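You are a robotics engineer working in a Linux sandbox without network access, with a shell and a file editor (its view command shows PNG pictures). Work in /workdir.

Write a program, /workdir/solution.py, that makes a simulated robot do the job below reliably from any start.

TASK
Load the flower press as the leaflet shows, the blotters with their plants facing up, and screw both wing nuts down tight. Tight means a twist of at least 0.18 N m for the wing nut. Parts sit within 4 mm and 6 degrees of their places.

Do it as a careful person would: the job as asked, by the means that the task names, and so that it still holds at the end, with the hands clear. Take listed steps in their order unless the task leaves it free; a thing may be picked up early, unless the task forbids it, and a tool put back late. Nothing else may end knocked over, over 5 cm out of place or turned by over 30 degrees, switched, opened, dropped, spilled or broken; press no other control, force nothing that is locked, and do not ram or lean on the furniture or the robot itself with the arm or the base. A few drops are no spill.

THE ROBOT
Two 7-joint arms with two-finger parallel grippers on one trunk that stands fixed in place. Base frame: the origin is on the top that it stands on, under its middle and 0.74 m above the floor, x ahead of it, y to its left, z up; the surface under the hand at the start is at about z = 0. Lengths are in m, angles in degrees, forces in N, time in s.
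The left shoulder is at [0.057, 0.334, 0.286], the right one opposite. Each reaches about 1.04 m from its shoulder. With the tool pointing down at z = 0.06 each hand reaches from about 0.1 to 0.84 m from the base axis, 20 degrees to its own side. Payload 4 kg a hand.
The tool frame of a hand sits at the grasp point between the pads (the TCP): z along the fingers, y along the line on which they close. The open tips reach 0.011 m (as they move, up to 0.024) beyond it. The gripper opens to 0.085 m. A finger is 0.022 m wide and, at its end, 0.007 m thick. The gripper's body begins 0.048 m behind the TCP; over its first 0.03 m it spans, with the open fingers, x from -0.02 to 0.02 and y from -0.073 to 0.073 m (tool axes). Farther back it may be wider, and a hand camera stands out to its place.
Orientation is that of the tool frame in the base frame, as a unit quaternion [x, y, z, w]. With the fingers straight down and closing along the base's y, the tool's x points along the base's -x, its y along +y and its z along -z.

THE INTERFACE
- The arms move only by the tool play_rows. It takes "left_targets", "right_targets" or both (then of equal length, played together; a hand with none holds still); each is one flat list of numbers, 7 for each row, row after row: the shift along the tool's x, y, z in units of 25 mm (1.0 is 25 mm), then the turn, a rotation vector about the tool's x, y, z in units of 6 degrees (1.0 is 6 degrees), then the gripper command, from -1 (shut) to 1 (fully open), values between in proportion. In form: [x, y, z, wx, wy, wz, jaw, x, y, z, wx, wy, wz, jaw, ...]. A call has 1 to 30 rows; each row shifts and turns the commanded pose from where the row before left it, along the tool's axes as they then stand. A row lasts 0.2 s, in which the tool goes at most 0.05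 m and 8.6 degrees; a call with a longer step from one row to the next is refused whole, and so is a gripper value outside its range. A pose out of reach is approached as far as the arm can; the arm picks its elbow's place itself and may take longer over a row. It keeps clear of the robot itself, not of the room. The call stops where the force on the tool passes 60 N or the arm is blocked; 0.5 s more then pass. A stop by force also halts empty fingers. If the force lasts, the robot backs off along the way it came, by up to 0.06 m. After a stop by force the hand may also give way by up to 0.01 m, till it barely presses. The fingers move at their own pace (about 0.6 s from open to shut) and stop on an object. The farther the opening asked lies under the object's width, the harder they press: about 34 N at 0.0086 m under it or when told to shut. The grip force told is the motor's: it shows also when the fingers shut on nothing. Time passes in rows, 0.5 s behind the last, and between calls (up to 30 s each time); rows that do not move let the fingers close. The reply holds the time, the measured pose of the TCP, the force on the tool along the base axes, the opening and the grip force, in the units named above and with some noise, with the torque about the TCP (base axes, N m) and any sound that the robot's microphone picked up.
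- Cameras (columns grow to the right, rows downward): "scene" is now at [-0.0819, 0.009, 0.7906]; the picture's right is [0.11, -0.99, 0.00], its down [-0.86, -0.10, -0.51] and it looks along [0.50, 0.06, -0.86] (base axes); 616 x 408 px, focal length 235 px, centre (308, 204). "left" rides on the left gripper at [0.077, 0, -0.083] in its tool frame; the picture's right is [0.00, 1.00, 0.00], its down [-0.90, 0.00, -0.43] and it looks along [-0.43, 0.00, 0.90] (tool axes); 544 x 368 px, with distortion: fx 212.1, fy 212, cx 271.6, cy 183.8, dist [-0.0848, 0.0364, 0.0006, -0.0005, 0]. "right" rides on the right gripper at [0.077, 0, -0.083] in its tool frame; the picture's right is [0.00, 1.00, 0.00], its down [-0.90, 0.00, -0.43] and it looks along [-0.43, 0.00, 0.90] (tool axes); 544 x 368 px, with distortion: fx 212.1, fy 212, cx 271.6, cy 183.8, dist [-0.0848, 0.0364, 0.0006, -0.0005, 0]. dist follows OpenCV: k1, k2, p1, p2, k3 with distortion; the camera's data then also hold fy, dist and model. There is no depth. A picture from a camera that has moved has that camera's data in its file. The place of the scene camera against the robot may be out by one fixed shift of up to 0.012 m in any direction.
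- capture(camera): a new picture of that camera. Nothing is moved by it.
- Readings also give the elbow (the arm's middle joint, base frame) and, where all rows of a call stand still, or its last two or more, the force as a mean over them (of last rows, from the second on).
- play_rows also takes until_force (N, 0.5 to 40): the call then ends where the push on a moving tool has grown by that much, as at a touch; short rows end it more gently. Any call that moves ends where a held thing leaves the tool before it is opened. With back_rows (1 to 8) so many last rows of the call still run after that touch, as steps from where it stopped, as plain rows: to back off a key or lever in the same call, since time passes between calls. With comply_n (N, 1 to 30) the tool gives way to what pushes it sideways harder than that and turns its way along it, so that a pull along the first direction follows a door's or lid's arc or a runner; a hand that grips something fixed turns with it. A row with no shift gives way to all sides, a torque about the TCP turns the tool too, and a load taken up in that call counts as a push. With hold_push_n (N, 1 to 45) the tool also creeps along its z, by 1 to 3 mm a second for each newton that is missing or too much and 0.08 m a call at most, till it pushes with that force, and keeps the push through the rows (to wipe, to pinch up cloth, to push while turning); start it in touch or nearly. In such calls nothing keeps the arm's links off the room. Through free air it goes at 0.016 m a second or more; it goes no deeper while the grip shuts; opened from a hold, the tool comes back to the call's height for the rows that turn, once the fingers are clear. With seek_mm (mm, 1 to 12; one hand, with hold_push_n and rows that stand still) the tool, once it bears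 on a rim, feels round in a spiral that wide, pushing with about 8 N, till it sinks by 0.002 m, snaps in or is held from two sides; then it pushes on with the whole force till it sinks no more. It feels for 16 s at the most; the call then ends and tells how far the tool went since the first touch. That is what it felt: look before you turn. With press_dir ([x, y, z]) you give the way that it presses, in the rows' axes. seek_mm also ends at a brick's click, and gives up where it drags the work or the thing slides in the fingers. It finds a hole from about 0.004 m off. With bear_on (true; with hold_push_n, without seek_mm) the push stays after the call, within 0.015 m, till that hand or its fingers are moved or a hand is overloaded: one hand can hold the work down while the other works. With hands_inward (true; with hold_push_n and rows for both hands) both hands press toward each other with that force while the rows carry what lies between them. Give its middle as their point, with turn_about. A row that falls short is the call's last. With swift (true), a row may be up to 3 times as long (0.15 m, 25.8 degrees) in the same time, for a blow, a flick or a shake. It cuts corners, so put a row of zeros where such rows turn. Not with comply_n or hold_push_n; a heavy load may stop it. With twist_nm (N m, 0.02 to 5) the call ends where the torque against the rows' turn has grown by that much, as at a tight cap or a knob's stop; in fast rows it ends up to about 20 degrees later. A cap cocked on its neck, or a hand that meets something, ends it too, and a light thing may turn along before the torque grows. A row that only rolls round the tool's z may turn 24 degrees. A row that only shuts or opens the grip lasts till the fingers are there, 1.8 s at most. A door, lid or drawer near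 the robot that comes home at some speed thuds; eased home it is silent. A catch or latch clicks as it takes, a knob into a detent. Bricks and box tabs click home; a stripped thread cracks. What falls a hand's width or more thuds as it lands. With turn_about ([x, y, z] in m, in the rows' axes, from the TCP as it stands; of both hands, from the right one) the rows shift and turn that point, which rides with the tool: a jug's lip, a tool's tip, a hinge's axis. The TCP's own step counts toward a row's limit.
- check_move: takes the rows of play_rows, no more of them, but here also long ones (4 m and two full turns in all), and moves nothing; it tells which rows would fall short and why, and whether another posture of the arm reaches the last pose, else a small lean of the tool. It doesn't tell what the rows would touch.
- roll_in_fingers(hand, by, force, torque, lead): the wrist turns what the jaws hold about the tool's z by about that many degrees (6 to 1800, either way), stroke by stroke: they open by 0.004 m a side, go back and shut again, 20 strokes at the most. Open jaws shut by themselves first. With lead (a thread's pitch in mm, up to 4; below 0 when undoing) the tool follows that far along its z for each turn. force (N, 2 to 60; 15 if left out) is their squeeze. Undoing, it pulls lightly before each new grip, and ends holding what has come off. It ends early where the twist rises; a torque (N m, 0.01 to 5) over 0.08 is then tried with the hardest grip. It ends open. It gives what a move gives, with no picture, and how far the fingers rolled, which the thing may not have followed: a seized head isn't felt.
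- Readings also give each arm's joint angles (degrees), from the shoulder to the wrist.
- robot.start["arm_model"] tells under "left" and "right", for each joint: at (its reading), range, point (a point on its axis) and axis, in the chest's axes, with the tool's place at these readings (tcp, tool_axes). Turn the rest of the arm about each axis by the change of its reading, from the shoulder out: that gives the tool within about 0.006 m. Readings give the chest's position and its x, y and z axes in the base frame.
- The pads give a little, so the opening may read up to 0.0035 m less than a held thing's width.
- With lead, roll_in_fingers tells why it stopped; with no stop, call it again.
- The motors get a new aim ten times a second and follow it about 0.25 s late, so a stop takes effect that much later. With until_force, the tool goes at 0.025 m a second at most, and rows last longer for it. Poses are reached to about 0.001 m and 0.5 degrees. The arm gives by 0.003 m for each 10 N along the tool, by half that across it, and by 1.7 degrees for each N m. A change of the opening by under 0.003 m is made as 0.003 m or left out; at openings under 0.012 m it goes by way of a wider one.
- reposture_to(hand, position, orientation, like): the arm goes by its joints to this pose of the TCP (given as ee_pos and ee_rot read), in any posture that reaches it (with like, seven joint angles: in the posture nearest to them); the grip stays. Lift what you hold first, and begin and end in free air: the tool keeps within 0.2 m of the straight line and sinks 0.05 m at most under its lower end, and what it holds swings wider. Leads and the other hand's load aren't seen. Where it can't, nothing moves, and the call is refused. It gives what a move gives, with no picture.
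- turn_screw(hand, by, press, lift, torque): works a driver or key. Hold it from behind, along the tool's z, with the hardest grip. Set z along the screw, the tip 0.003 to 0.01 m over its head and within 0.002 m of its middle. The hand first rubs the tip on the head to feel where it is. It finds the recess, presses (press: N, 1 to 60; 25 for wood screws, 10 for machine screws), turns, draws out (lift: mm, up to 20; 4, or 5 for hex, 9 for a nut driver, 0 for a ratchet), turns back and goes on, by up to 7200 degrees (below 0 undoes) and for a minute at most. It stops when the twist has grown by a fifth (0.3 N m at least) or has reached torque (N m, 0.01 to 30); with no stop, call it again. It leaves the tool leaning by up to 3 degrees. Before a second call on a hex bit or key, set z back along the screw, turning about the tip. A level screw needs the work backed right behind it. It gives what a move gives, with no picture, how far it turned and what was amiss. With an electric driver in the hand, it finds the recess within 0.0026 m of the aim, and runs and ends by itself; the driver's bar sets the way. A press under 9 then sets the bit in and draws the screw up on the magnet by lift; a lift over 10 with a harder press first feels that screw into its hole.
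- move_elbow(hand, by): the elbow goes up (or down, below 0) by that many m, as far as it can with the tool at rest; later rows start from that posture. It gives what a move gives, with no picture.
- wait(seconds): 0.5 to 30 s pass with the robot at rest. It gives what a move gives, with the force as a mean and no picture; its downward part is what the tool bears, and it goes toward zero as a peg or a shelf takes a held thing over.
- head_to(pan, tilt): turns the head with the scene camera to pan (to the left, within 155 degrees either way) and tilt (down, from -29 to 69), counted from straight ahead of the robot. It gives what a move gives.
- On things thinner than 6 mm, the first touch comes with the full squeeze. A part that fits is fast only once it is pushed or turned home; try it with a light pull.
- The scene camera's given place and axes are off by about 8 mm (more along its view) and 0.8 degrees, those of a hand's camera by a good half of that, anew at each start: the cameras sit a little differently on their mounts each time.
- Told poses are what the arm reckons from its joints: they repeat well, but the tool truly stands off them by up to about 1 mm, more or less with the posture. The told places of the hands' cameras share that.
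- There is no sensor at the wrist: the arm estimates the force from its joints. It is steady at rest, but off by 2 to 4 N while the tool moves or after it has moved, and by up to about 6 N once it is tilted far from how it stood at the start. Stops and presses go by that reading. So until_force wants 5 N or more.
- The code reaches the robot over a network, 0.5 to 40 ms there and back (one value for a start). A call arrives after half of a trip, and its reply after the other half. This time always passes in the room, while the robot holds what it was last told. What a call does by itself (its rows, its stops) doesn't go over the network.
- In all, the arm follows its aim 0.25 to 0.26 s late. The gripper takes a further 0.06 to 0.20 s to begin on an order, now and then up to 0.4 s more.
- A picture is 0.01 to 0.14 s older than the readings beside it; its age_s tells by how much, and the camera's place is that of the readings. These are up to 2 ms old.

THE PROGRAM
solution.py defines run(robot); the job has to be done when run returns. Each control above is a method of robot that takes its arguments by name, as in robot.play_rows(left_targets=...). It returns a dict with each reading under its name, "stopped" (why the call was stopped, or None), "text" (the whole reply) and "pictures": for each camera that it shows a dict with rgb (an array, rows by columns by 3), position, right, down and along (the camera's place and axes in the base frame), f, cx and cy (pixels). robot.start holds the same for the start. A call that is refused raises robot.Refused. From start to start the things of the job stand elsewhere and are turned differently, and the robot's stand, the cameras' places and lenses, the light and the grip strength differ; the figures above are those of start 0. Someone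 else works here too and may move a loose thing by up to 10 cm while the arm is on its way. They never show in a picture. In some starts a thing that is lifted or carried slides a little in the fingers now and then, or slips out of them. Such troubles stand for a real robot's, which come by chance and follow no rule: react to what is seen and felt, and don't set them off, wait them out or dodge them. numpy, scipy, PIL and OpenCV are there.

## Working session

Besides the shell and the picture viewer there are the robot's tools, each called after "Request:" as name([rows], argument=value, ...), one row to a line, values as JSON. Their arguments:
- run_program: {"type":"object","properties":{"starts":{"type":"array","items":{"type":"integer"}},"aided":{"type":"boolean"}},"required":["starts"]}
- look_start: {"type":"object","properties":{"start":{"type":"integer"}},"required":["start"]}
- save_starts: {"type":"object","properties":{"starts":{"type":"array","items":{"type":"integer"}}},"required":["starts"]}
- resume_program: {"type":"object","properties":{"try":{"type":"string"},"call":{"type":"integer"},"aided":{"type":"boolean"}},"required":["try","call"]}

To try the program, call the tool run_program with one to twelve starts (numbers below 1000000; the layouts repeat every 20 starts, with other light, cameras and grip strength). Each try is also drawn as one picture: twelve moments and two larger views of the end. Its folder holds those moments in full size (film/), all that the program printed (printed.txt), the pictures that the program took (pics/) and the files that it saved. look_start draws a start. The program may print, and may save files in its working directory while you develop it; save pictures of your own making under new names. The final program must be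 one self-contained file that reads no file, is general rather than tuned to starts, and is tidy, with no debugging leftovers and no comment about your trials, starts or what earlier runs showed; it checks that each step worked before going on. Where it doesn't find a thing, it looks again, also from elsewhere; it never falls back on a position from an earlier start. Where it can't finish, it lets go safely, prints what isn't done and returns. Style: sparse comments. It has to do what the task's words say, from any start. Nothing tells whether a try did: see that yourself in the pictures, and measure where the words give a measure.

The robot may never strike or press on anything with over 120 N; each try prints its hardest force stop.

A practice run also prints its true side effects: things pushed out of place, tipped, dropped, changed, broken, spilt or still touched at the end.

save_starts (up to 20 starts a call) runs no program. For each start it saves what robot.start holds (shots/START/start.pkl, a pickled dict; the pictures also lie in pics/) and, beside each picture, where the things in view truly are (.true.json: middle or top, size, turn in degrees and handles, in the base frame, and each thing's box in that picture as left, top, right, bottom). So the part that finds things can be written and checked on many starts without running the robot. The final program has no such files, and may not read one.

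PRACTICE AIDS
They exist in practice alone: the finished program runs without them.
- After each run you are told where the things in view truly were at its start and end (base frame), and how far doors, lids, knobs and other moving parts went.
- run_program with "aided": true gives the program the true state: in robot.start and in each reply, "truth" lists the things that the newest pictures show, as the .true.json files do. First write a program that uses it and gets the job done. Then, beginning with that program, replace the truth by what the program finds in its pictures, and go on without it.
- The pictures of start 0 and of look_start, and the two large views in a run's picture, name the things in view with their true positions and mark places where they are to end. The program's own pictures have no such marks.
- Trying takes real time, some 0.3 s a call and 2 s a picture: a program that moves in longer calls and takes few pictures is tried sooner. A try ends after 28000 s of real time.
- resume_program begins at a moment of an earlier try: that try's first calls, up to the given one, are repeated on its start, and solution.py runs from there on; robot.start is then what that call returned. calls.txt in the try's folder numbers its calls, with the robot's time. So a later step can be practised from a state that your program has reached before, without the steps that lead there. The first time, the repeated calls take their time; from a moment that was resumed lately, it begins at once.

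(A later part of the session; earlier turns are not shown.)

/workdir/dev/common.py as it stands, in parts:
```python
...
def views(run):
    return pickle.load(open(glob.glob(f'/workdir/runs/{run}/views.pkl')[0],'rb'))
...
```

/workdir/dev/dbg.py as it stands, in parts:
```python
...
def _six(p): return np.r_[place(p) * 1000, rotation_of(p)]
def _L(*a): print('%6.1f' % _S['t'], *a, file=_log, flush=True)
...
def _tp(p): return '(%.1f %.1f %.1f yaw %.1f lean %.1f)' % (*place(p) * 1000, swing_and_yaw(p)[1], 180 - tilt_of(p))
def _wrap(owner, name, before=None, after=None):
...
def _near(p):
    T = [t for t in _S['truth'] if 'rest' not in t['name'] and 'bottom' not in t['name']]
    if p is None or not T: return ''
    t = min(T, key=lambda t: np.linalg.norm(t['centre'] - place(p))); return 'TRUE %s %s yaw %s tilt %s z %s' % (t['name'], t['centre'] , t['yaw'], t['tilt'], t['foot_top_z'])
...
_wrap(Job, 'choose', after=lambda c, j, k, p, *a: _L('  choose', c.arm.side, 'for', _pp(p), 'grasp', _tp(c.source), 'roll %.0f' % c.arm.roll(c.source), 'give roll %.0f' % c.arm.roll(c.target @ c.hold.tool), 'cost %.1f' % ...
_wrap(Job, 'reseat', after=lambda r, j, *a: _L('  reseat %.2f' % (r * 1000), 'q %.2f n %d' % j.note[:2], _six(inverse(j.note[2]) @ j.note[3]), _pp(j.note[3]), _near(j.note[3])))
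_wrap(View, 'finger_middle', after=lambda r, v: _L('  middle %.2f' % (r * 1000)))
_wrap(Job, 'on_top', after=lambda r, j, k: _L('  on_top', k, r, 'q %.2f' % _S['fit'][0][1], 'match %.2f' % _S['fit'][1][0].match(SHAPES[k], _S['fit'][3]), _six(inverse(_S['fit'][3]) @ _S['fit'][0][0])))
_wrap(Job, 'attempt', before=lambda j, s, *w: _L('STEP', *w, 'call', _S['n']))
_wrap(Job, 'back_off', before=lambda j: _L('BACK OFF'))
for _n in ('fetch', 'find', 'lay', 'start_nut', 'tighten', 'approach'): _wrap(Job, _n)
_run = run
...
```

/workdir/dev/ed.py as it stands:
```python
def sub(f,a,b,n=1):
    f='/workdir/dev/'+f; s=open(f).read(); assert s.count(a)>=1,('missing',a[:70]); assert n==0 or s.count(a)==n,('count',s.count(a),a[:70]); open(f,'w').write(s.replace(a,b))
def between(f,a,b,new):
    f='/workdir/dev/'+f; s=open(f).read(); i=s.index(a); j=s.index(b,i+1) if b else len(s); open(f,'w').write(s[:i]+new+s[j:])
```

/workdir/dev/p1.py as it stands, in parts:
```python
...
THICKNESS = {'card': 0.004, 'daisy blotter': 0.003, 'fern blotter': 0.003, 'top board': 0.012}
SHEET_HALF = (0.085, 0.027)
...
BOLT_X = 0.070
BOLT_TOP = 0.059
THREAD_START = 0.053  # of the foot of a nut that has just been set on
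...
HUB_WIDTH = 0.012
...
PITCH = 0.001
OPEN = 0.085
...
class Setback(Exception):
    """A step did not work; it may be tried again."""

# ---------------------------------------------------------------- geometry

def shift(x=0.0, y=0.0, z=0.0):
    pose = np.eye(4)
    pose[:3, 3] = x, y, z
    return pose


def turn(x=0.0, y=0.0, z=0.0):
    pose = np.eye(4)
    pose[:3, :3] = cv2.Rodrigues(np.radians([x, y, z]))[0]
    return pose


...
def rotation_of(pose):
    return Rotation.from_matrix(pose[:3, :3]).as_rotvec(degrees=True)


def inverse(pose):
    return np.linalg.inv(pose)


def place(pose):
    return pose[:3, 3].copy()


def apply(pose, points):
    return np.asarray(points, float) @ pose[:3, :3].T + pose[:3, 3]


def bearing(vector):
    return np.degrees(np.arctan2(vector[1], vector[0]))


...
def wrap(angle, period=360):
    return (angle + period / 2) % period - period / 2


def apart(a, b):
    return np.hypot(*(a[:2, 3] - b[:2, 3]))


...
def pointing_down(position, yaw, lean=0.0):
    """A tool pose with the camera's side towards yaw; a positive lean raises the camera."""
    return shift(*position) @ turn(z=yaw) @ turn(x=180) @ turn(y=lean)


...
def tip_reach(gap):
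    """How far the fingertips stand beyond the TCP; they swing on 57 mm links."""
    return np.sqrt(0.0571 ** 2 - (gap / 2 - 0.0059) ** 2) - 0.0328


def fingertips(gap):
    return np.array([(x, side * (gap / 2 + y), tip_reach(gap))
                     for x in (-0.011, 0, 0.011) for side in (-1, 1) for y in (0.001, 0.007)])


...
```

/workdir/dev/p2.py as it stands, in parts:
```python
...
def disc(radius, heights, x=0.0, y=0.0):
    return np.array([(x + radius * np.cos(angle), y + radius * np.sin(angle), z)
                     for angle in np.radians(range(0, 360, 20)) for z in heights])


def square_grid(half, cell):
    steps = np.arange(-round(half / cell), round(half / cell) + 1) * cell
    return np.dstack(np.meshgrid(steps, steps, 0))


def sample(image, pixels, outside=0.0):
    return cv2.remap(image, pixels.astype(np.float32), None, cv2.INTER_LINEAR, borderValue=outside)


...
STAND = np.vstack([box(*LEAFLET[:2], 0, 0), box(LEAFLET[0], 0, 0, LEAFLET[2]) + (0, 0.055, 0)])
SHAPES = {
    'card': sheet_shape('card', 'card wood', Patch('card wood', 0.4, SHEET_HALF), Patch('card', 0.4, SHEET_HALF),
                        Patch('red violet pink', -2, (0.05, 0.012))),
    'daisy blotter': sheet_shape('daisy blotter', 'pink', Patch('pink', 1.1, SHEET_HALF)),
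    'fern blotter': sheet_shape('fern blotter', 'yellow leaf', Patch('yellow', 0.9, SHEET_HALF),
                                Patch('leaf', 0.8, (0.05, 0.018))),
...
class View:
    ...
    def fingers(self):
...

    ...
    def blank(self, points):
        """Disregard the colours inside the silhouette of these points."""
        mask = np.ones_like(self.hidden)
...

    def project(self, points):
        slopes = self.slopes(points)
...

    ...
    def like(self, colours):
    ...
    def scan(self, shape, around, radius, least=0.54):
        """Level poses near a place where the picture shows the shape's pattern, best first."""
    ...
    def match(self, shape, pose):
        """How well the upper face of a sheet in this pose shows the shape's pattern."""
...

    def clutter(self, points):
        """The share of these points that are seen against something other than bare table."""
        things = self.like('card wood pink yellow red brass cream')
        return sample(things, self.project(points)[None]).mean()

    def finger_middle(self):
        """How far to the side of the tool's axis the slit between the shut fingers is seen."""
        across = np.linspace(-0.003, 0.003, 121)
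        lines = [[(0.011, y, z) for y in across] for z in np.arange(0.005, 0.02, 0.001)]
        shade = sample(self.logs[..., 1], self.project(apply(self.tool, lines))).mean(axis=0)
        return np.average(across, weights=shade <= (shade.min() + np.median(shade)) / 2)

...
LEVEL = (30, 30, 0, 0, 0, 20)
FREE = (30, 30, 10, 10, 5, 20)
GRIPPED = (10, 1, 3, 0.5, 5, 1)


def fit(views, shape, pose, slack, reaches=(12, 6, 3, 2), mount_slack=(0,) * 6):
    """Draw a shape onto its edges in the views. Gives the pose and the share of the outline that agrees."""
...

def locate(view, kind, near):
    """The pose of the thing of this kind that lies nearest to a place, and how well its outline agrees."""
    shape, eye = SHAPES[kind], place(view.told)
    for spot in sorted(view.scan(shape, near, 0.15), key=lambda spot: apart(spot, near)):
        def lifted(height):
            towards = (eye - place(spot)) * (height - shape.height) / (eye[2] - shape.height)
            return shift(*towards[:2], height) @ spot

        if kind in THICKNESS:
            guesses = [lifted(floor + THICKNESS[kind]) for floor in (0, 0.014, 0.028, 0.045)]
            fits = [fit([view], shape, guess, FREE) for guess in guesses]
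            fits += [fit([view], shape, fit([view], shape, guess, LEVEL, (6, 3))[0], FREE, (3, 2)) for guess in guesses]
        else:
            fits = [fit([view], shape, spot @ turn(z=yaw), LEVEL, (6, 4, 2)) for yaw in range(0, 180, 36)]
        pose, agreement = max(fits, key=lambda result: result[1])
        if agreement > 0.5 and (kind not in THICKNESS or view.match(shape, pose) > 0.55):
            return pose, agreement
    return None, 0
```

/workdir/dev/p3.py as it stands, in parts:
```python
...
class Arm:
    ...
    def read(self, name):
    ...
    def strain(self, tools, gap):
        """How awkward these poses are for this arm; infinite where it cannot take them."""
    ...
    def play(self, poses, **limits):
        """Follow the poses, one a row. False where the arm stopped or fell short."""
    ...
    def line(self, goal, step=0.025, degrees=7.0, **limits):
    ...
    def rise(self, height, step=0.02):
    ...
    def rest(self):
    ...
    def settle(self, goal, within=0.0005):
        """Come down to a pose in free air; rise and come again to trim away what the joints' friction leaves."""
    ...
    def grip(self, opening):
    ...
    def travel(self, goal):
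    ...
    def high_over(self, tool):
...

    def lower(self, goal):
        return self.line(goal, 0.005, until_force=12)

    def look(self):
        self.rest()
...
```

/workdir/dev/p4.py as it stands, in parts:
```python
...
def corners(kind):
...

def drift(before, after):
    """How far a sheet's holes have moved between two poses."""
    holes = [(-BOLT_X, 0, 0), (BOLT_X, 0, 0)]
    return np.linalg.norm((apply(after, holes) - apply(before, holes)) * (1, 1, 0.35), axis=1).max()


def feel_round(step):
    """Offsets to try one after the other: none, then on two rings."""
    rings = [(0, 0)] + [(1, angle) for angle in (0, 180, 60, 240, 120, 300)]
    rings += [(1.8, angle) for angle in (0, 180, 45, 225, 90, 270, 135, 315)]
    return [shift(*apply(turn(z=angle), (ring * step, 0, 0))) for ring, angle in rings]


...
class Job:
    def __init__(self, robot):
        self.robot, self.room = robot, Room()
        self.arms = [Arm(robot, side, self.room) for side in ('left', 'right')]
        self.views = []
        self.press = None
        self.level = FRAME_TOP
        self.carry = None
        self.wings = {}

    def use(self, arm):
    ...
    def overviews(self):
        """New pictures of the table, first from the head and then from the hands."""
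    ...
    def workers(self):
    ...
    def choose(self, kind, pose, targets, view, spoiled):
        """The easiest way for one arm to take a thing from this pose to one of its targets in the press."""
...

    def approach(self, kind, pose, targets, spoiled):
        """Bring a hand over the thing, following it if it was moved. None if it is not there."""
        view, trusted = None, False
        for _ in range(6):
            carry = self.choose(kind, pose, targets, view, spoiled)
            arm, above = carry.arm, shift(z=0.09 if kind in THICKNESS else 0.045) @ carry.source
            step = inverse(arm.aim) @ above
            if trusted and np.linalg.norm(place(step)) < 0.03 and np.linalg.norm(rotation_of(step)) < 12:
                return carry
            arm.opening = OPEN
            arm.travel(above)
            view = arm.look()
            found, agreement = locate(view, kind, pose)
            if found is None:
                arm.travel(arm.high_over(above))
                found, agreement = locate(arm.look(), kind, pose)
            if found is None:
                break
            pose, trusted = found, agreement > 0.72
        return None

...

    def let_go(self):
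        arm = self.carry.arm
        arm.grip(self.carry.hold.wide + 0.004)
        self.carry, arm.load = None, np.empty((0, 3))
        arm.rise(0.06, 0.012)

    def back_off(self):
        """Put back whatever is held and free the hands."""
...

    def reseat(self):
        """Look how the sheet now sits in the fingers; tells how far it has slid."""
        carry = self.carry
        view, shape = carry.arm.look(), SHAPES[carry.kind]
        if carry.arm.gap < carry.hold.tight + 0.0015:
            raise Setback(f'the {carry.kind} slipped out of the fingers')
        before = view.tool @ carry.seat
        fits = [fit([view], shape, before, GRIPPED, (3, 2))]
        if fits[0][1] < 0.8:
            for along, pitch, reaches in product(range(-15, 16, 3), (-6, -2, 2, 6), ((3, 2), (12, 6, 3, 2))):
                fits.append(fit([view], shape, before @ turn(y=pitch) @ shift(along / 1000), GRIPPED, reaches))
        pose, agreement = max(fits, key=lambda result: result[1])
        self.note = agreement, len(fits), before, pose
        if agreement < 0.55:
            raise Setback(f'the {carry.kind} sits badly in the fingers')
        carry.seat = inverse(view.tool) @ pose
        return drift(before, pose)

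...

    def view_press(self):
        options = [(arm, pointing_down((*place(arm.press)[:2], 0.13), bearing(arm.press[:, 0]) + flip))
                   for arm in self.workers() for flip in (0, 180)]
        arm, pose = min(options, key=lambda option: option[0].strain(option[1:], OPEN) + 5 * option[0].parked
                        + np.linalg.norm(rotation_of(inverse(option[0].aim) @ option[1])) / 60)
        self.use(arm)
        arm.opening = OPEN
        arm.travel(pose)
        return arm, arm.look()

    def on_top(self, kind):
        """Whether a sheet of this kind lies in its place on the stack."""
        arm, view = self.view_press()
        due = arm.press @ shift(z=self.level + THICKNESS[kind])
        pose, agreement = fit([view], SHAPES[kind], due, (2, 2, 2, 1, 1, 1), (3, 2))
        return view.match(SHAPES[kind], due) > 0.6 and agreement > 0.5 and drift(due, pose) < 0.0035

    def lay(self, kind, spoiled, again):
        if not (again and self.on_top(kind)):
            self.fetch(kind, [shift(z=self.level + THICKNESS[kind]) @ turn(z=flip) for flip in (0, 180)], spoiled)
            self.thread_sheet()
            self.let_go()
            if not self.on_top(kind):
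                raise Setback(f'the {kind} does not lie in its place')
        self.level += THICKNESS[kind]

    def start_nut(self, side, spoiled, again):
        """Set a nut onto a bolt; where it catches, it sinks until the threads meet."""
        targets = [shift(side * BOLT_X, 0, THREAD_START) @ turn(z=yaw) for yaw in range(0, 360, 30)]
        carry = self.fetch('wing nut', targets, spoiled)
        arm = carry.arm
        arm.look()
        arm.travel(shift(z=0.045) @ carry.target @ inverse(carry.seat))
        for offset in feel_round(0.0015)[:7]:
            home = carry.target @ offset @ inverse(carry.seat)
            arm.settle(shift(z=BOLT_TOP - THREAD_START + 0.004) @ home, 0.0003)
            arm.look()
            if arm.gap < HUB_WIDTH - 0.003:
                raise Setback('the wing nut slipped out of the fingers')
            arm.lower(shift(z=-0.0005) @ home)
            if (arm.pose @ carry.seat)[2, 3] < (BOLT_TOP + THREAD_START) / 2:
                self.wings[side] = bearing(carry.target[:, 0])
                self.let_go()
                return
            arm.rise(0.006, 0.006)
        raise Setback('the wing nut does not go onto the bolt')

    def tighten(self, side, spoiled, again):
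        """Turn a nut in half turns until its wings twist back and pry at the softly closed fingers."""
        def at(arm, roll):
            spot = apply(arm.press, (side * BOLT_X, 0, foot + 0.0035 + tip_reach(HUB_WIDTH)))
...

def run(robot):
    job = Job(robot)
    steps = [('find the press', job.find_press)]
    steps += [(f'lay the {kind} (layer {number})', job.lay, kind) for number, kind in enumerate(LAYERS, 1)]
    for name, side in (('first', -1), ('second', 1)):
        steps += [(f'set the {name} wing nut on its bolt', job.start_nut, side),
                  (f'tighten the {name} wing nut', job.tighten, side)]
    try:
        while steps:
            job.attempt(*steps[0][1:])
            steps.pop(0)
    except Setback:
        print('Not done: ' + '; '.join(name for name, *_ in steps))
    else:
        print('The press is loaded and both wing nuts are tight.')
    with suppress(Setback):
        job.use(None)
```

View /tmp/m.png

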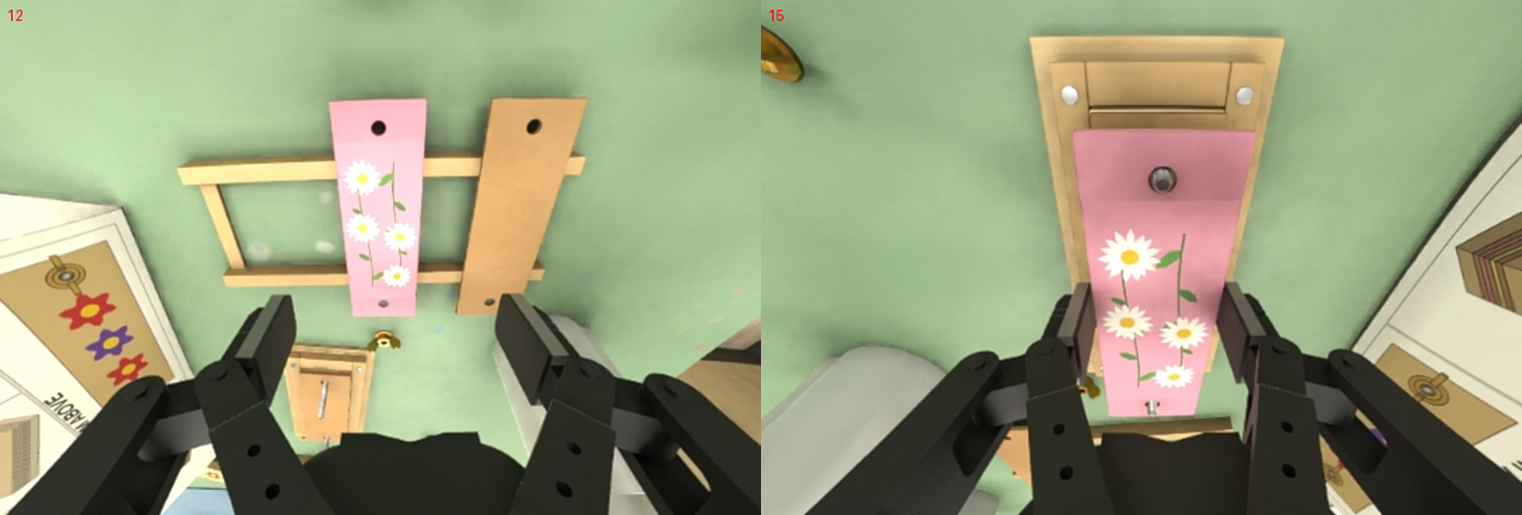

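```bash
cd /workdir/dev; cp p4.py p4_old.py; cp p3.py p3_old.py; cp p2.py p2_old.py; python3 - <<'E'
from ed import *
sub('p3.py','''    def lower(self, goal):
        return self.line(goal, 0.005, until_force=12)
''','''    def lower(self, goal):
        """Come down gently. False where something is in the way."""
        return self.line(goal, 0.005, until_force=12) and self.pose[2, 3] - goal[2, 3] < 0.002
''')
between('p4.py','    def approach(','    def let_go(','''    def take(self, kind, pose, targets):
        """Grip the thing that lies about here, following it if it is moved. False if it is not there."""
        view, trusted, spoiled = None, False, []
        for count in range(10):
            carry = self.choose(kind, pose, targets, view, spoiled)
            arm, above = carry.arm, shift(z=0.09 if kind in THICKNESS else 0.045) @ carry.source
            step = inverse(arm.aim) @ above
            if trusted and np.linalg.norm(place(step)) < 0.03 and np.linalg.norm(rotation_of(step)) < 12:
                if self.grasp(carry, pose, view):
                    return True
                spoiled.append(carry.source)
                arm.rise(0.03)
            arm.opening = OPEN
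            arm.travel(above)
            view = arm.look()
            found, agreement = locate(view, kind, pose)
            if found is None:
                arm.travel(arm.high_over(above))
                found, agreement = locate(arm.look(), kind, pose)
            if found is None:
                break
            pose, trusted = found, agreement > 0.75 - 0.03 * count
        return False

    def grasp(self, carry, pose, view):
        """Close the fingers on the thing, provided that it still lies in this pose."""
        arm, kind, hold = carry.arm, carry.kind, carry.hold
        arm.opening = hold.wide
        arm.settle(shift(z=0.025) @ carry.source)
        now, agreement = fit([arm.look()], SHAPES[kind], pose, LEVEL, (6, 3, 2))
        if agreement < 0.4 or apart(now, pose) > 0.002:
            return False
        if not arm.lower(carry.source):
            blocked = arm.pose[2, 3] - carry.source[2, 3] > 0.0025
            arm.rise(0.002)
            if blocked:
                if kind in THICKNESS:
                    self.drag_clear(carry, pose, view)
                return False
        arm.grip(hold.tight)
        if abs(arm.gap - hold.width) > 0.002 or arm.read('gripper_force') < 3.5:
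            arm.grip(max(hold.wide, arm.gap + 0.006))
            return False
        carry.seat = inverse(arm.pose) @ pose
        carry.seat[1, 3] = 0
        self.carry, arm.load = carry, apply(carry.seat, corners(kind))
        return True

    def drag_clear(self, carry, pose, view):
        """Slide a crowded sheet towards its freer side with the fingertips laid on it."""
        arm, gap = carry.arm, 0.026
        beside = square_grid(0.01, 0.002).reshape(-1, 3) + (carry.hold.tool[0, 3], SHEET_HALF[1] + 0.012, 0)
        side = min((-1, 1), key=lambda side: view.clutter(apply(pose, beside * (1, side, 1))))
        depth = apply(carry.hold.tool, fingertips(gap))[:, 2].min()
        touching = pose @ shift(z=-depth) @ carry.hold.tool
        arm.line(shift(z=0.02) @ touching)
        arm.grip(gap)
        arm.lower(touching)
        arm.play([arm.aim] * 3, hold_push_n=7)
        arm.line(shift(*0.012 * side * pose[:3, 1]) @ arm.aim, 0.002, hold_push_n=7)
        arm.aim = arm.pose

    def fetch(self, kind, targets):
        lying = shift(z=0.014 + THICKNESS[kind] if kind in THICKNESS else 0)
        for view in chain(self.views[::-1], self.overviews()):
            if self.room.leaflet is not None:
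                view.blank(apply(self.room.leaflet, STAND))
            for side in self.wings:
                view.blank(apply(self.press, disc(0.025, [0.04, 0.07], side * BOLT_X)))
            for spot in view.scan(SHAPES[kind], self.press, 0.55):
                for seen in self.views:
                    seen.blank(apply(spot @ lying, corners(kind) + np.sign(corners(kind)) * (0.015, 0.015, 0)))
                with suppress(Setback):
                    if self.take(kind, spot @ lying, targets):
                        self.carry.arm.rise(0.03, 0.006)
                        return self.carry
        raise Setback(f'no {kind} is to be seen within reach')

''')
between('p4.py','    def reseat(','    def view_press(','''    def check_hold(self):
        if self.carry.arm.gap < self.carry.hold.width - 0.0015:
            raise Setback(f'the {self.carry.kind} slipped out of the fingers')

    def reseat(self):
        """Look how the sheet now sits in the fingers."""
        carry = self.carry
        view, shape = carry.arm.look(), SHAPES[carry.kind]
        self.check_hold()
        before = view.tool @ carry.seat
        fits = [fit([view], shape, before, GRIPPED, (3, 2))]
        if fits[0][1] < 0.8:
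            for along, pitch, reaches in product(range(-15, 16, 3), (-6, -2, 2, 6), ((3, 2), (12, 6, 3, 2))):
                fits.append(fit([view], shape, before @ turn(y=pitch) @ shift(along / 1000), GRIPPED, reaches))
        pose, agreement = max(fits, key=lambda result: result[1])
        if agreement < 0.55:
            raise Setback(f'the {carry.kind} sits badly in the fingers')
        carry.seat = inverse(view.tool) @ pose

    def thread_sheet(self):
        """Bring the held sheet down over both bolts until the fingertips are just clear of the stack."""
        carry, arm = self.carry, self.carry.arm

        def at(underside):
            lift = underside + THICKNESS[carry.kind] - carry.target[2, 3]
            return shift(z=lift) @ carry.target @ offset @ inverse(carry.seat)

        for offset in [shift(), *feel_round(0.0015)]:
            arm.travel(at(0.11))
            self.reseat()
            arm.line(at(0.08))
            arm.settle(at(BOLT_TOP + 0.004))
            self.check_hold()
            if arm.lower(at(BOLT_TOP - 0.009)):
                view = arm.look()
                if shows(view, carry.kind, view.tool @ carry.seat, GRIPPED, 0.0015):
                    tips = apply(arm.aim, fingertips(carry.hold.width))[:, 2].min()
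                    arm.lower(shift(z=self.level + 0.001 - min(tips, BOLT_TOP - 0.009)) @ arm.aim)
                    return
            arm.rise(0.02, 0.005)
        raise Setback(f'the {carry.kind} does not go onto the bolts')

''')
between('p4.py','    def on_top(','def run(','''    def on_top(self, kind):
        """Whether a sheet of this kind lies in its place on the stack."""
        arm, view = self.view_press()
        due = arm.press @ shift(z=self.level + THICKNESS[kind])
        return view.match(SHAPES[kind], due) > 0.53 and shows(view, kind, due, STACKED, 0.0035)

    def lay(self, kind):
        if not (self.setbacks and self.on_top(kind)):
            self.fetch(kind, [shift(z=self.level + THICKNESS[kind]) @ turn(z=flip) for flip in (0, 180)])
            self.thread_sheet()
            self.let_go()
            if not self.on_top(kind):
                raise Setback(f'the {kind} does not lie in its place')
        self.level += THICKNESS[kind]

    def start_nut(self, side):
        """Set a nut onto a bolt; where it catches, it sinks until the threads meet."""
        targets = [shift(side * BOLT_X, 0, THREAD_START) @ turn(z=yaw) for yaw in range(0, 360, 30)]
        carry = self.fetch('wing nut', targets)
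        arm = carry.arm
        arm.travel(shift(z=0.045) @ carry.target @ inverse(carry.seat))
        # A nut that misses at first may have slid in the fingers, so it is gripped anew before feeling round.
        for offset in feel_round(0.0015) if self.setbacks else [shift()]:
            home = carry.target @ offset @ inverse(carry.seat)
            arm.settle(shift(z=BOLT_TOP - THREAD_START + 0.004) @ home, 0.0003)
            self.check_hold()
            arm.lower(shift(z=-0.0005) @ home)
            if (arm.pose @ carry.seat)[2, 3] < (BOLT_TOP + THREAD_START) / 2:
                self.wings[side] = bearing(carry.target[:, 0])
                self.let_go()
                return
            arm.rise(0.006, 0.006)
        raise Setback('the wing nut does not go onto the bolt')

    def nut_height(self, arm, side):
        """Look how high the nut's foot stands on its bolt."""
        view = arm.look()
        due = shift(*apply(arm.press, (side * BOLT_X, 0, (self.level + THREAD_START) / 2))) @ turn(z=self.wings[side])
        if view.share('brass yellow', apply(due, disc(HUB_WIDTH / 2, [0.002, 0.01]))) < 0.3:
            del self.wings[side]
            raise Setback('the wing nut is not on its bolt')
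        return fit([view], SHAPES['wing nut'], due, THREADED, (6, 3, 2))[0][2, 3]

    def tighten(self, side):
        """Turn a nut in half turns until its wings twist back and pry at the softly closed fingers."""
        def at(arm, roll):
            spot = apply(arm.press, (side * BOLT_X, 0, foot + 0.0035 + tip_reach(HUB_WIDTH)))
            return pointing_down(spot, bearing(spot - arm.shoulder) + roll)

        def swing(first, last, **limits):
            rolls = np.linspace(first, last, int(abs(last - first) / 7.6) + 2)[1:]
            arm.play([at(arm, roll) for roll in rolls], **limits)
            arm.rest()
            return arm.roll(arm.aim)

        def tight():
            return arm.gap > HUB_WIDTH + 0.0035 or (pried() and arm.read('gripper_force') > 19)

        def pried():
            return arm.gap > HUB_WIDTH + 0.0007

        foot, done = THREAD_START, False
        arm = min(self.workers(), key=lambda arm: 0.5 * arm.parked
                  + arm.strain([at(arm, roll) for roll in (-90, 0, 90)], ROUND_WINGS))
        roll = wrap(self.wings[side] - bearing(at(arm, 20)[:, 0]), 180) + 20
        self.use(arm)
        arm.opening = ROUND_WINGS
        arm.travel(shift(z=0.05) @ at(arm, roll))
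        foot = np.clip(self.nut_height(arm, side) + 0.003, self.level, THREAD_START)
        arm.settle(shift(z=0.025) @ at(arm, roll))
        if not arm.lower(at(arm, roll)):
            raise Setback('something is in the way of the fingers at the wing nut')
        for _ in range(40):
            arm.grip(HUB_WIDTH - 0.003)
            roll = swing(roll, -70, twist_nm=0.6)
            for _ in range(8):
                if pried() and not tight():
                    roll = swing(roll, roll - 7, twist_nm=0.6)
            self.wings[side], done = bearing(arm.pose[:, 0]) + 25, tight()
            if done:
                break
            if roll < -60:
                arm.grip(ROUND_WINGS)
                foot = max(foot - PITCH / 2, self.level)
                roll = swing(roll, roll + 195)
        arm.grip(ROUND_WINGS)
        arm.rise(0.05)
        if self.nut_height(arm, side) > self.level + 0.003 or not done:
            raise Setback('the wing nut is not down tight')

    def screw(self, side):
        if side not in self.wings:
            self.start_nut(side)
        self.tighten(side)

    def attempt(self, step, *what):
        for self.setbacks in range(6):
            try:
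                return step(*what)
            except (Setback, self.robot.Refused) as setback:
                print(f'Setback: {setback}')
                self.back_off()
        raise Setback('giving up')


''')
between('p4.py',"    for name, side in (('first'","    try:\n        while","""    steps += [(f'screw down the {name} wing nut', job.screw, side) for name, side in (('first', -1), ('second', 1))]
""")
sub('p4.py','''        self.wings = {}
''','''        self.wings = {}  # the bearing of each nut that is on its bolt
        self.setbacks = 0
''')
between('p4.py','def drift(','# ------','''def feel_round(step):
    """Offsets to try one after the other: none, then on a ring."""
    return [shift()] + [shift(*apply(turn(z=angle), (step, 0, 0))) for angle in (0, 180, 60, 240, 120, 300)]


''')
sub('p2.py','''GRIPPED = (10, 1, 3, 0.5, 5, 1)
''','''GRIPPED = (10, 1, 3, 0.5, 5, 1)
STACKED = (2, 2, 2, 1, 1, 1)
THREADED = (0.3, 0.3, 10, 0, 0, 20)
''')
sub('p2.py','def locate(','''def shows(view, kind, due, slack, within):
    """Whether the view shows a sheet with its holes this near to where they are due."""
    pose, agreement = fit([view], SHAPES[kind], due, slack, (3, 2))
    holes = [(-BOLT_X, 0, 0), (BOLT_X, 0, 0)]
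    drift = (apply(pose, holes) - apply(due, holes)) * (1, 1, 0.35)
    return agreement > 0.45 and np.linalg.norm(drift, axis=1).max() < within


def locate(''')
between('p2.py','    def clutter(','    def finger_middle','''    def share(self, colours, points):
        return sample(self.like(colours), self.project(points)[None]).mean()

    def clutter(self, points):
        """The share of these points that are seen against something other than bare table."""
        return self.share('card wood pink yellow red brass cream', points)

''')
sub('p2.py','view.match(shape, pose) > 0.55','view.match(shape, pose) > 0.5')
sub('p1.py','PITCH =','ROUND_WINGS = 0.044  # an opening at which the fingers can turn round a nut\nPITCH =')
between('dbg.py',"_wrap(Job, 'reseat'","_wrap(View, 'finger","""_wrap(Job, 'reseat', before=lambda j: _S.__setitem__('seat', j.carry.seat), after=lambda r, j: _L('  reseat', _six(inverse(_S['seat']) @ j.carry.seat), _near(j.carry.arm.pose @ j.carry.seat)))
_wrap(None, 'shows', after=lambda r, v, k, d, *a: _L('  shows', r, 'q %.2f' % _S['fit'][0][1], _six(inverse(d) @ _S['fit'][0][0])))
_wrap(Job, 'grasp', after=lambda r, j, c, p, v: _L('  grasp', c.kind, r, 'q %.2f' % _S['fit'][0][1], _six(inverse(p) @ _S['fit'][0][0])))
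_wrap(Job, 'drag_clear', after=lambda r, j, c, *a: _L('  DRAGGED', _tp(c.arm.pose), c.arm.read('wrist_force')))
_wrap(View, 'share', after=lambda r, *a: _S.__setitem__('share', r))
_wrap(View, 'match', after=lambda r, *a: _S.__setitem__('match', r))
_wrap(Job, 'nut_height', after=lambda r, *a: _L('  nut_height %.1f q %.2f share %.2f' % (r * 1000, _S['fit'][0][1], _S['share'])))
""")
between('dbg.py',"_wrap(Job, 'on_top'","_wrap(Job, 'attempt","""_wrap(Job, 'on_top', after=lambda r, j, k: _L('  on_top', k, r, 'q %.2f' % _S['fit'][0][1], 'match %.2f' % _S['match']))
""")
sub('dbg.py',"('fetch', 'find', 'lay', 'start_nut', 'tighten', 'approach')","('lay', 'screw', 'take')")
E
./build.sh; cat ../runs/01[67]_*/log.txt | grep -E "grip 0.0(510|495|000) " | awk '{print $3,$4,$5}' | sort | awk '{k=$1; if(!(k in n)){lo[k]=99;gl[k]=9}; n[k]++; if($3>3 && $3<lo[k])lo[k]=$3; if($3>hi[k])hi[k]=$3; if($3>3&&$2<gl[k])gl[k]=$2} END{for(k in n)print k,n[k],lo[k],hi[k],gl[k]}'
```

```text
1178 /workdir/solution.py
0.0495 15 3.1 20.9 0.0512
0.0510 60 6.1 11.5 0.054
0.0000 27 21.5 40.0 0.0
```

Request:
run_program(starts=[4,7,11,12], aided=true)

```text
start 4: the program ran to its end; ended at 1607 s after 1185 calls; force stops 0; side effects: none; picture: runs/018_start4/film.png
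truly, at the start (base frame, m): corrugated card middle [0.238, 0.283, 0.016], turned -84.0 degrees; daisy blotter middle [0.307, -0.252, 0.016], turned -102.0 degrees; corrugated card middle [0.395, -0.271, 0.016], turned -102.0 degrees; fern blotter middle [0.327, 0.291, 0.016], turned -84.0 degrees; corrugated card middle [0.219, -0.234, 0.016], turned -102.0 degrees; press top board middle [0.396, 0.271, 0.02], turned -75.0 degrees; wing nut middle [0.104, -0.085, 0.009], turned -147.0 degrees; wing nut middle [0.192, -0.037, 0.009], turned 153.0 degrees; flower press leaflet middle [0.591, 0.063, 0.133], turned -89.0 degrees; round mold tube middle [0.4, -0.47, 0.038], turned -90.0 degrees; sheet rest middle [0.307, -0.252, 0.007], turned -102.0 degrees; six-sided mold tube middle [0.295, -0.43, 0.038], turned -98.0 degrees; press bottom board middle [0.33, 0.01, 0.032], turned -90.0 degrees; square mold tube middle [0.305, -0.515, 0.038], turned -78.0 degrees; sheet rest middle [0.328, 0.291, 0.007], turned -84.0 degrees
truly, at the end (base frame, m): corrugated card middle [0.059, 0.329, 0.016], turned -87.0 degrees; daisy blotter middle [0.33, 0.01, 0.023], turned -90.0 degrees; corrugated card middle [0.331, 0.01, 0.019], turned -90.0 degrees; fern blotter middle [0.134, 0.334, 0.016], turned -84.0 degrees; corrugated card middle [0.33, 0.012, 0.026], turned -90.0 degrees; press top board middle [0.195, 0.306, 0.02], turned -83.0 degrees; wing nut middle [0.104, -0.085, 0.009], turned -147.0 degrees; wing nut middle [0.192, -0.037, 0.009], turned 153.0 degrees; ark mast middle [0.1, 0.625, 0.068], turned -90.0 degrees; mast stand middle [0.1, 0.625, 0.011], turned -90.0 degrees; cabin roof middle [0.215, 0.68, 0.027], turned -90.0 degrees; sheet rest middle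 [0.149, 0.333, 0.007], turned -87.0 degrees; purple peg doll middle [-0.03, 0.655, 0.027], turned 180.0 degrees; blue peg doll middle [-0.03, 0.735, 0.027], turned 180.0 degrees; wooden giraffe middle [0.04, 0.867, 0.042], turned -88.0 degrees; wooden sheep middle [-0.035, 0.889, 0.02], turned -97.0 degrees
Setback: the arm does not get there
Setback: no fern blotter is to be seen within reach
Setback: no fern blotter is to be seen within reach
Setback: no fern blotter is to be seen within reach
Setback: no fern blotter is to be seen within reach
Setback: no fern blotter is to be seen within reach
Not done: lay the fern blotter (layer 4); lay the card (layer 5); lay the top board (layer 6); screw down the first wing nut; screw down the second wing nut
t 1607.3 calls 1185 pics 154

start 7: the program ran to its end; ended at 944 s after 584 calls; force stops 0; side effects: none; picture: runs/018_start7/film.png
truly, at the start (base frame, m): corrugated card middle [0.169, 0.312, 0.016], turned -80.0 degrees; daisy blotter middle [0.336, -0.156, 0.016], turned -109.0 degrees; corrugated card middle [0.421, -0.186, 0.016], turned -109.0 degrees; fern blotter middle [0.257, 0.328, 0.016], turned -80.0 degrees; corrugated card middle [0.251, -0.126, 0.016], turned -109.0 degrees; press top board middle [0.346, 0.344, 0.02], turned -80.0 degrees; wing nut middle [0.193, 0.09, 0.009], turned -67.0 degrees; flower press leaflet middle [0.592, 0.121, 0.133], turned -91.0 degrees; sheet rest middle [0.336, -0.156, 0.007], turned -109.0 degrees; press bottom board middle [0.33, 0.11, 0.032], turned -90.0 degrees; round mold tube middle [0.4, -0.37, 0.038], turned -90.0 degrees; sheet rest middle [0.257, 0.328, 0.007], turned -80.0 degrees; six-sided mold tube middle [0.295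, -0.33, 0.038], turned -98.0 degrees
truly, at the end (base frame, m): corrugated card middle [0.33, 0.11, 0.033], turned -90.0 degrees; daisy blotter middle [0.331, 0.111, 0.022], turned -91.0 degrees; corrugated card middle [0.33, 0.11, 0.019], turned -91.0 degrees; fern blotter middle [0.33, 0.111, 0.029], turned -91.0 degrees; corrugated card middle [0.33, 0.11, 0.026], turned -91.0 degrees; press top board middle [0.33, 0.111, 0.041], turned -91.0 degrees; wing nut middle [0.33, 0.04, 0.056], turned 152.0 degrees; wing nut middle [0.33, 0.18, 0.056], turned -31.0 degrees; ark mast middle [0.1, 0.725, 0.068], turned -90.0 degrees; mast stand middle [0.1, 0.725, 0.011], turned -90.0 degrees; purple peg doll middle [-0.03, 0.755, 0.027], turned 180.0 degrees; cabin roof middle [0.215, 0.78, 0.027], turned -90.0 degrees; wick bar middle [0.225, -0.625, 0.007], turned -87.0 degrees; blue peg doll middle [-0.03, 0.835, 0.027], turned 180.0 degrees; ark leaflet middle [0.394, 0.9, 0.133], turned -90.0 degrees
The press is loaded and both wing nuts are tight.
t 943.8 calls 584 pics 49

start 11: the program ran to its end; ended at 1011 s after 618 calls; force stops 0; side effects: none; picture: runs/018_start11/film.png
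truly, at the start (base frame, m): corrugated card middle [0.178, 0.273, 0.016], turned -88.0 degrees; daisy blotter middle [0.152, -0.156, 0.016], turned -91.0 degrees; corrugated card middle [0.242, -0.158, 0.016], turned -91.0 degrees; fern blotter middle [0.268, 0.275, 0.016], turned -88.0 degrees; corrugated card middle [0.062, -0.155, 0.016], turned -91.0 degrees; press top board middle [0.358, 0.278, 0.02], turned -88.0 degrees; wing nut middle [0.051, 0.163, 0.009], turned 108.0 degrees; wing nut middle [0.166, 0.068, 0.009], turned 2.0 degrees; flower press leaflet middle [0.538, 0.049, 0.133], turned -86.0 degrees; press bottom board middle [0.28, 0.06, 0.032], turned -90.0 degrees; sheet rest middle [0.268, 0.275, 0.007], turned -88.0 degrees; sheet rest middle [0.152, -0.156, 0.007], turned -91.0 degrees; grooved mullion middle [0.58, 0.701, 0.081], turned 90.0 degrees; round mold tube middle [0.35, -0.42, 0.038], turned -90.0 degrees; six-sided mold tube middle [0.245, -0.38, 0.038], turned -98.0 degrees
truly, at the end (base frame, m): corrugated card middle [0.28, 0.058, 0.033], turned -90.0 degrees; daisy blotter middle [0.28, 0.059, 0.022], turned -90.0 degrees; corrugated card middle [0.279, 0.058, 0.019], turned -90.0 degrees; fern blotter middle [0.28, 0.058, 0.029], turned -90.0 degrees; corrugated card middle [0.279, 0.058, 0.026], turned -90.0 degrees; press top board middle [0.279, 0.059, 0.041], turned -90.0 degrees; wing nut middle [0.28, 0.13, 0.056], turned -25.0 degrees; wing nut middle [0.28, -0.01, 0.056], turned -13.0 degrees; ark mast middle [0.05, 0.675, 0.068], turned -90.0 degrees; cabin roof middle [0.165, 0.73, 0.027], turned -90.0 degrees; mast stand middle [0.05, 0.675, 0.011], turned -90.0 degrees; wick bar middle [0.175, -0.675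, 0.007], turned -87.0 degrees; purple peg doll middle [-0.08, 0.705, 0.027], turned -180.0 degrees; blue peg doll middle [-0.08, 0.785, 0.027], turned -180.0 degrees; ark leaflet middle [0.344, 0.85, 0.133], turned -90.0 degrees; wooden giraffe middle [-0.01, 0.918, 0.042], turned -88.0 degrees
The press is loaded and both wing nuts are tight.
t 1010.7 calls 618 pics 50

start 12: the program ran to its end; ended at 1040 s after 648 calls; force stops 0; side effects: none; picture: runs/018_start12/film.png
truly, at the start (base frame, m): corrugated card middle [0.241, 0.301, 0.016], turned -98.0 degrees; daisy blotter middle [0.299, -0.251, 0.016], turned -102.0 degrees; corrugated card middle [0.387, -0.27, 0.016], turned -102.0 degrees; fern blotter middle [0.33, 0.289, 0.016], turned -98.0 degrees; corrugated card middle [0.211, -0.233, 0.016], turned -102.0 degrees; press top board middle [0.168, 0.035, 0.006], turned -131.0 degrees; wing nut middle [0.441, 0.06, 0.009], turned 11.0 degrees; wing nut middle [0.149, 0.208, 0.009], turned -146.0 degrees; round mold tube middle [0.4, -0.47, 0.038], turned -90.0 degrees; sheet rest middle [0.299, -0.251, 0.007], turned -102.0 degrees; six-sided mold tube middle [0.295, -0.43, 0.038], turned -98.0 degrees; flower press leaflet middle [0.582, 0.007, 0.133], turned -89.0 degrees; square mold tube middle [0.305, -0.515, 0.038], turned -78.0 degrees; sheet rest middle [0.33, 0.289, 0.007], turned -98.0 degrees; press bottom board middle [0.33, 0.01, 0.032], turned -90.0 degrees
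truly, at the end (base frame, m): corrugated card middle [0.331, 0.009, 0.026], turned -90.0 degrees; daisy blotter middle [0.331, 0.011, 0.022], turned -90.0 degrees; corrugated card middle [0.331, 0.009, 0.019], turned -90.0 degrees; fern blotter middle [0.331, 0.01, 0.029], turned -90.0 degrees; corrugated card middle [0.331, 0.011, 0.033], turned -90.0 degrees; press top board middle [0.331, 0.008, 0.041], turned -90.0 degrees; wing nut middle [0.33, 0.08, 0.056], turned -11.0 degrees; wing nut middle [0.33, -0.06, 0.056], turned 138.0 degrees; mast stand middle [0.1, 0.625, 0.011], turned -90.0 degrees; cabin roof middle [0.215, 0.68, 0.027], turned -90.0 degrees; purple peg doll middle [-0.03, 0.655, 0.027], turned 180.0 degrees; wick bar middle [0.225, -0.725, 0.007], turned -87.0 degrees; square mold tube middle [0.305, -0.515, 0.038], turned -78.0 degrees; ark leaflet middle [0.394, 0.8, 0.133], turned -90.0 degrees; six-sided mold tube middle [0.295, -0.43, 0.038], turned -98.0 degrees
The press is loaded and both wing nuts are tight.
t 1039.7 calls 648 pics 52
```

```bash
cd /workdir/dev; ./L 018_start4 "does not get|call [0-9]+ (play|check)" 330 | head; ./L "018_start*" "grasp .* (True|False)|shows|nut_height" 120 | awk '{$1="";print}' | grep -v "fern blotter False" | sort | awk 'NR%3==0' | head -60
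```

```text
 259.4 call 207 play_rows stopped in row 5 (left hand): the force on the tool changed by as much as was asked; the commanded pose now lies on the row's line, as far along as the tool got | left joints allow a turn about the tool's z of: [180.0, -330.0] stopped in row 5 (left hand): the force on the tool changed by as much as was
 279.2 call 227 play_rows stopped in row 6 (left hand): the force on the tool changed by as much as was asked; the commanded pose now lies on the row's line, as far along as the tool got | left joints allow a turn about the tool's z of: [180.0, -330.0] stopped in row 6 (left hand): the force on the tool changed by as much as was
 305.8 call 255 play_rows stopped in row 6 (left hand): the force on the tool changed by as much as was asked; the commanded pose now lies on the row's line, as far along as the tool got | left joints allow a turn about the tool's z of: [180.0, -330.0] stopped in row 6 (left hand): the force on the tool changed by as much as was
 327.8 call 278 play_rows stopped in row 6 (left hand): the force on the tool changed by as much as was asked; the commanded pose now lies on the row's line, as far along as the tool got | left joints allow a turn about the tool's z of: [180.0, -330.0] stopped in row 6 (left hand): the force on the tool changed by as much as was
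 380.3 call 317 play_rows stopped in row 5 (right hand): the force on the tool changed by as much as was asked; the commanded pose now lies on the row's line, as far along as the tool got | right joints allow a turn about the tool's z of: [220.0, -170.0] stopped in row 5 (right hand): the force on the tool changed by as much as 
 405.6 call 343 play_rows stopped in row 6 (right hand): the force on the tool changed by as much as was asked; the commanded pose now lies on the row's line, as far along as the tool got | right joints allow a turn about the tool's z of: [230.0, -170.0] stopped in row 6 (right hand): the force on the tool changed by as much as 
 428.5 call 366 play_rows stopped in row 6 (right hand): the force on the tool changed by as much as was asked; the commanded pose now lies on the row's line, as far along as the tool got | right joints allow a turn about the tool's z of: [220.0, -170.0] stopped in row 6 (right hand): the force on the tool changed by as much as 
 506.4 call 424 play_rows stopped in row 6 (right hand): the force on the tool changed by as much as was asked; the commanded pose now lies on the row's line, as far along as the tool got | right joints allow a turn about the tool's z of: [220.0, -170.0] stopped in row 6 (right hand): the force on the tool changed by as much as 
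 526.4 call 444 play_rows stopped in row 5 (right hand): the force on the tool changed by as much as was asked; the commanded pose now lies on the row's line, as far along as the tool got | right joints allow a turn about the tool's z of: [220.0, -180.0] stopped in row 5 (right hand): the force on the tool changed by as much as 
 548.9 call 467 play_rows stopped in row 6 (right hand): the force on the tool changed by as much as was asked; the commanded pose now lies on the row's line, as far along as the tool got | right joints allow a turn about the tool's z of: [220.0, -180.0] stopped in row 6 (right hand): the force on the tool changed by as much as 
 grasp card True q 0.92 [-0.15 0.2 -0. -0. -0. 0.03]
 grasp card True q 0.95 [-0.6 0.04 0. -0. -0. 0.02]
 grasp card True q 0.98 [ 0.37 -0.04 0. 0. -0. 0.01]
 grasp daisy blotter True q 0.84 [-0.04 0.09 0. 0. 0. -0. ]
 grasp daisy blotter True q 1.00 [-0.42 -0.17 0. -0. -0. -0.01]
 grasp fern blotter True q 0.99 [-0.36 -0.28 0. -0. 0. 0.04]
 grasp top board True q 1.00 [-0.56 -0.11 0. 0. 0. -0.11]
 grasp wing nut True q 0.92 [ 0.27 -0.11 0. 0. 0. -0.86]
 grasp wing nut True q 1.00 [ 0.01 -0.02 0. 0. 0. 1.43]
 nut_height 46.3 q 0.88 share 0.49
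 nut_height 47.5 q 0.95 share 0.56
 nut_height 52.8 q 0.93 share 0.80
 nut_height 53.4 q 0.98 share 0.82
 shows True q 0.62 [ 0.68 -0.38 -0.48 -0.24 -0.7 -0.01]
 shows True q 0.65 [ 0.55 -0.02 -0.26 0.12 0.61 0.03]
 shows True q 0.66 [ 1.46 0.18 0.42 -0.04 0.81 0.32]
 shows True q 0.67 [ 0.12 -0.01 0.2 0.13 -0.02 0.15]
 shows True q 0.72 [ 0.36 -0.32 0.15 -0.18 0.91 0.13]
 shows True q 0.75 [-0.01 0. 0.78 -0.09 -1.43 0.15]
 shows True q 0.76 [-0.28 0.05 0.1 -0.26 -0.15 0.03]
 shows True q 0.80 [-0.02 -0.39 0.41 0.09 -0.45 0.12]
 shows True q 0.83 [ 0.08 -0.04 0.01 0.03 0.17 0.01]
 shows True q 0.86 [ 0.79 0.54 -0. 0.02 0.15 0.26]
 shows True q 0.88 [-0.07 -0.03 -0.1 0.03 0.09 -0.02]
 shows True q 0.89 [ 1.17 -0.84 0.37 0.04 -0.25 -0.22]
 shows True q 0.93 [ 1.19 0.55 0.64 -0.22 -0.3 0. ]
 shows True q 0.97 [ 0.02 -0.05 -0.26 0.12 -0.08 0.13]
```

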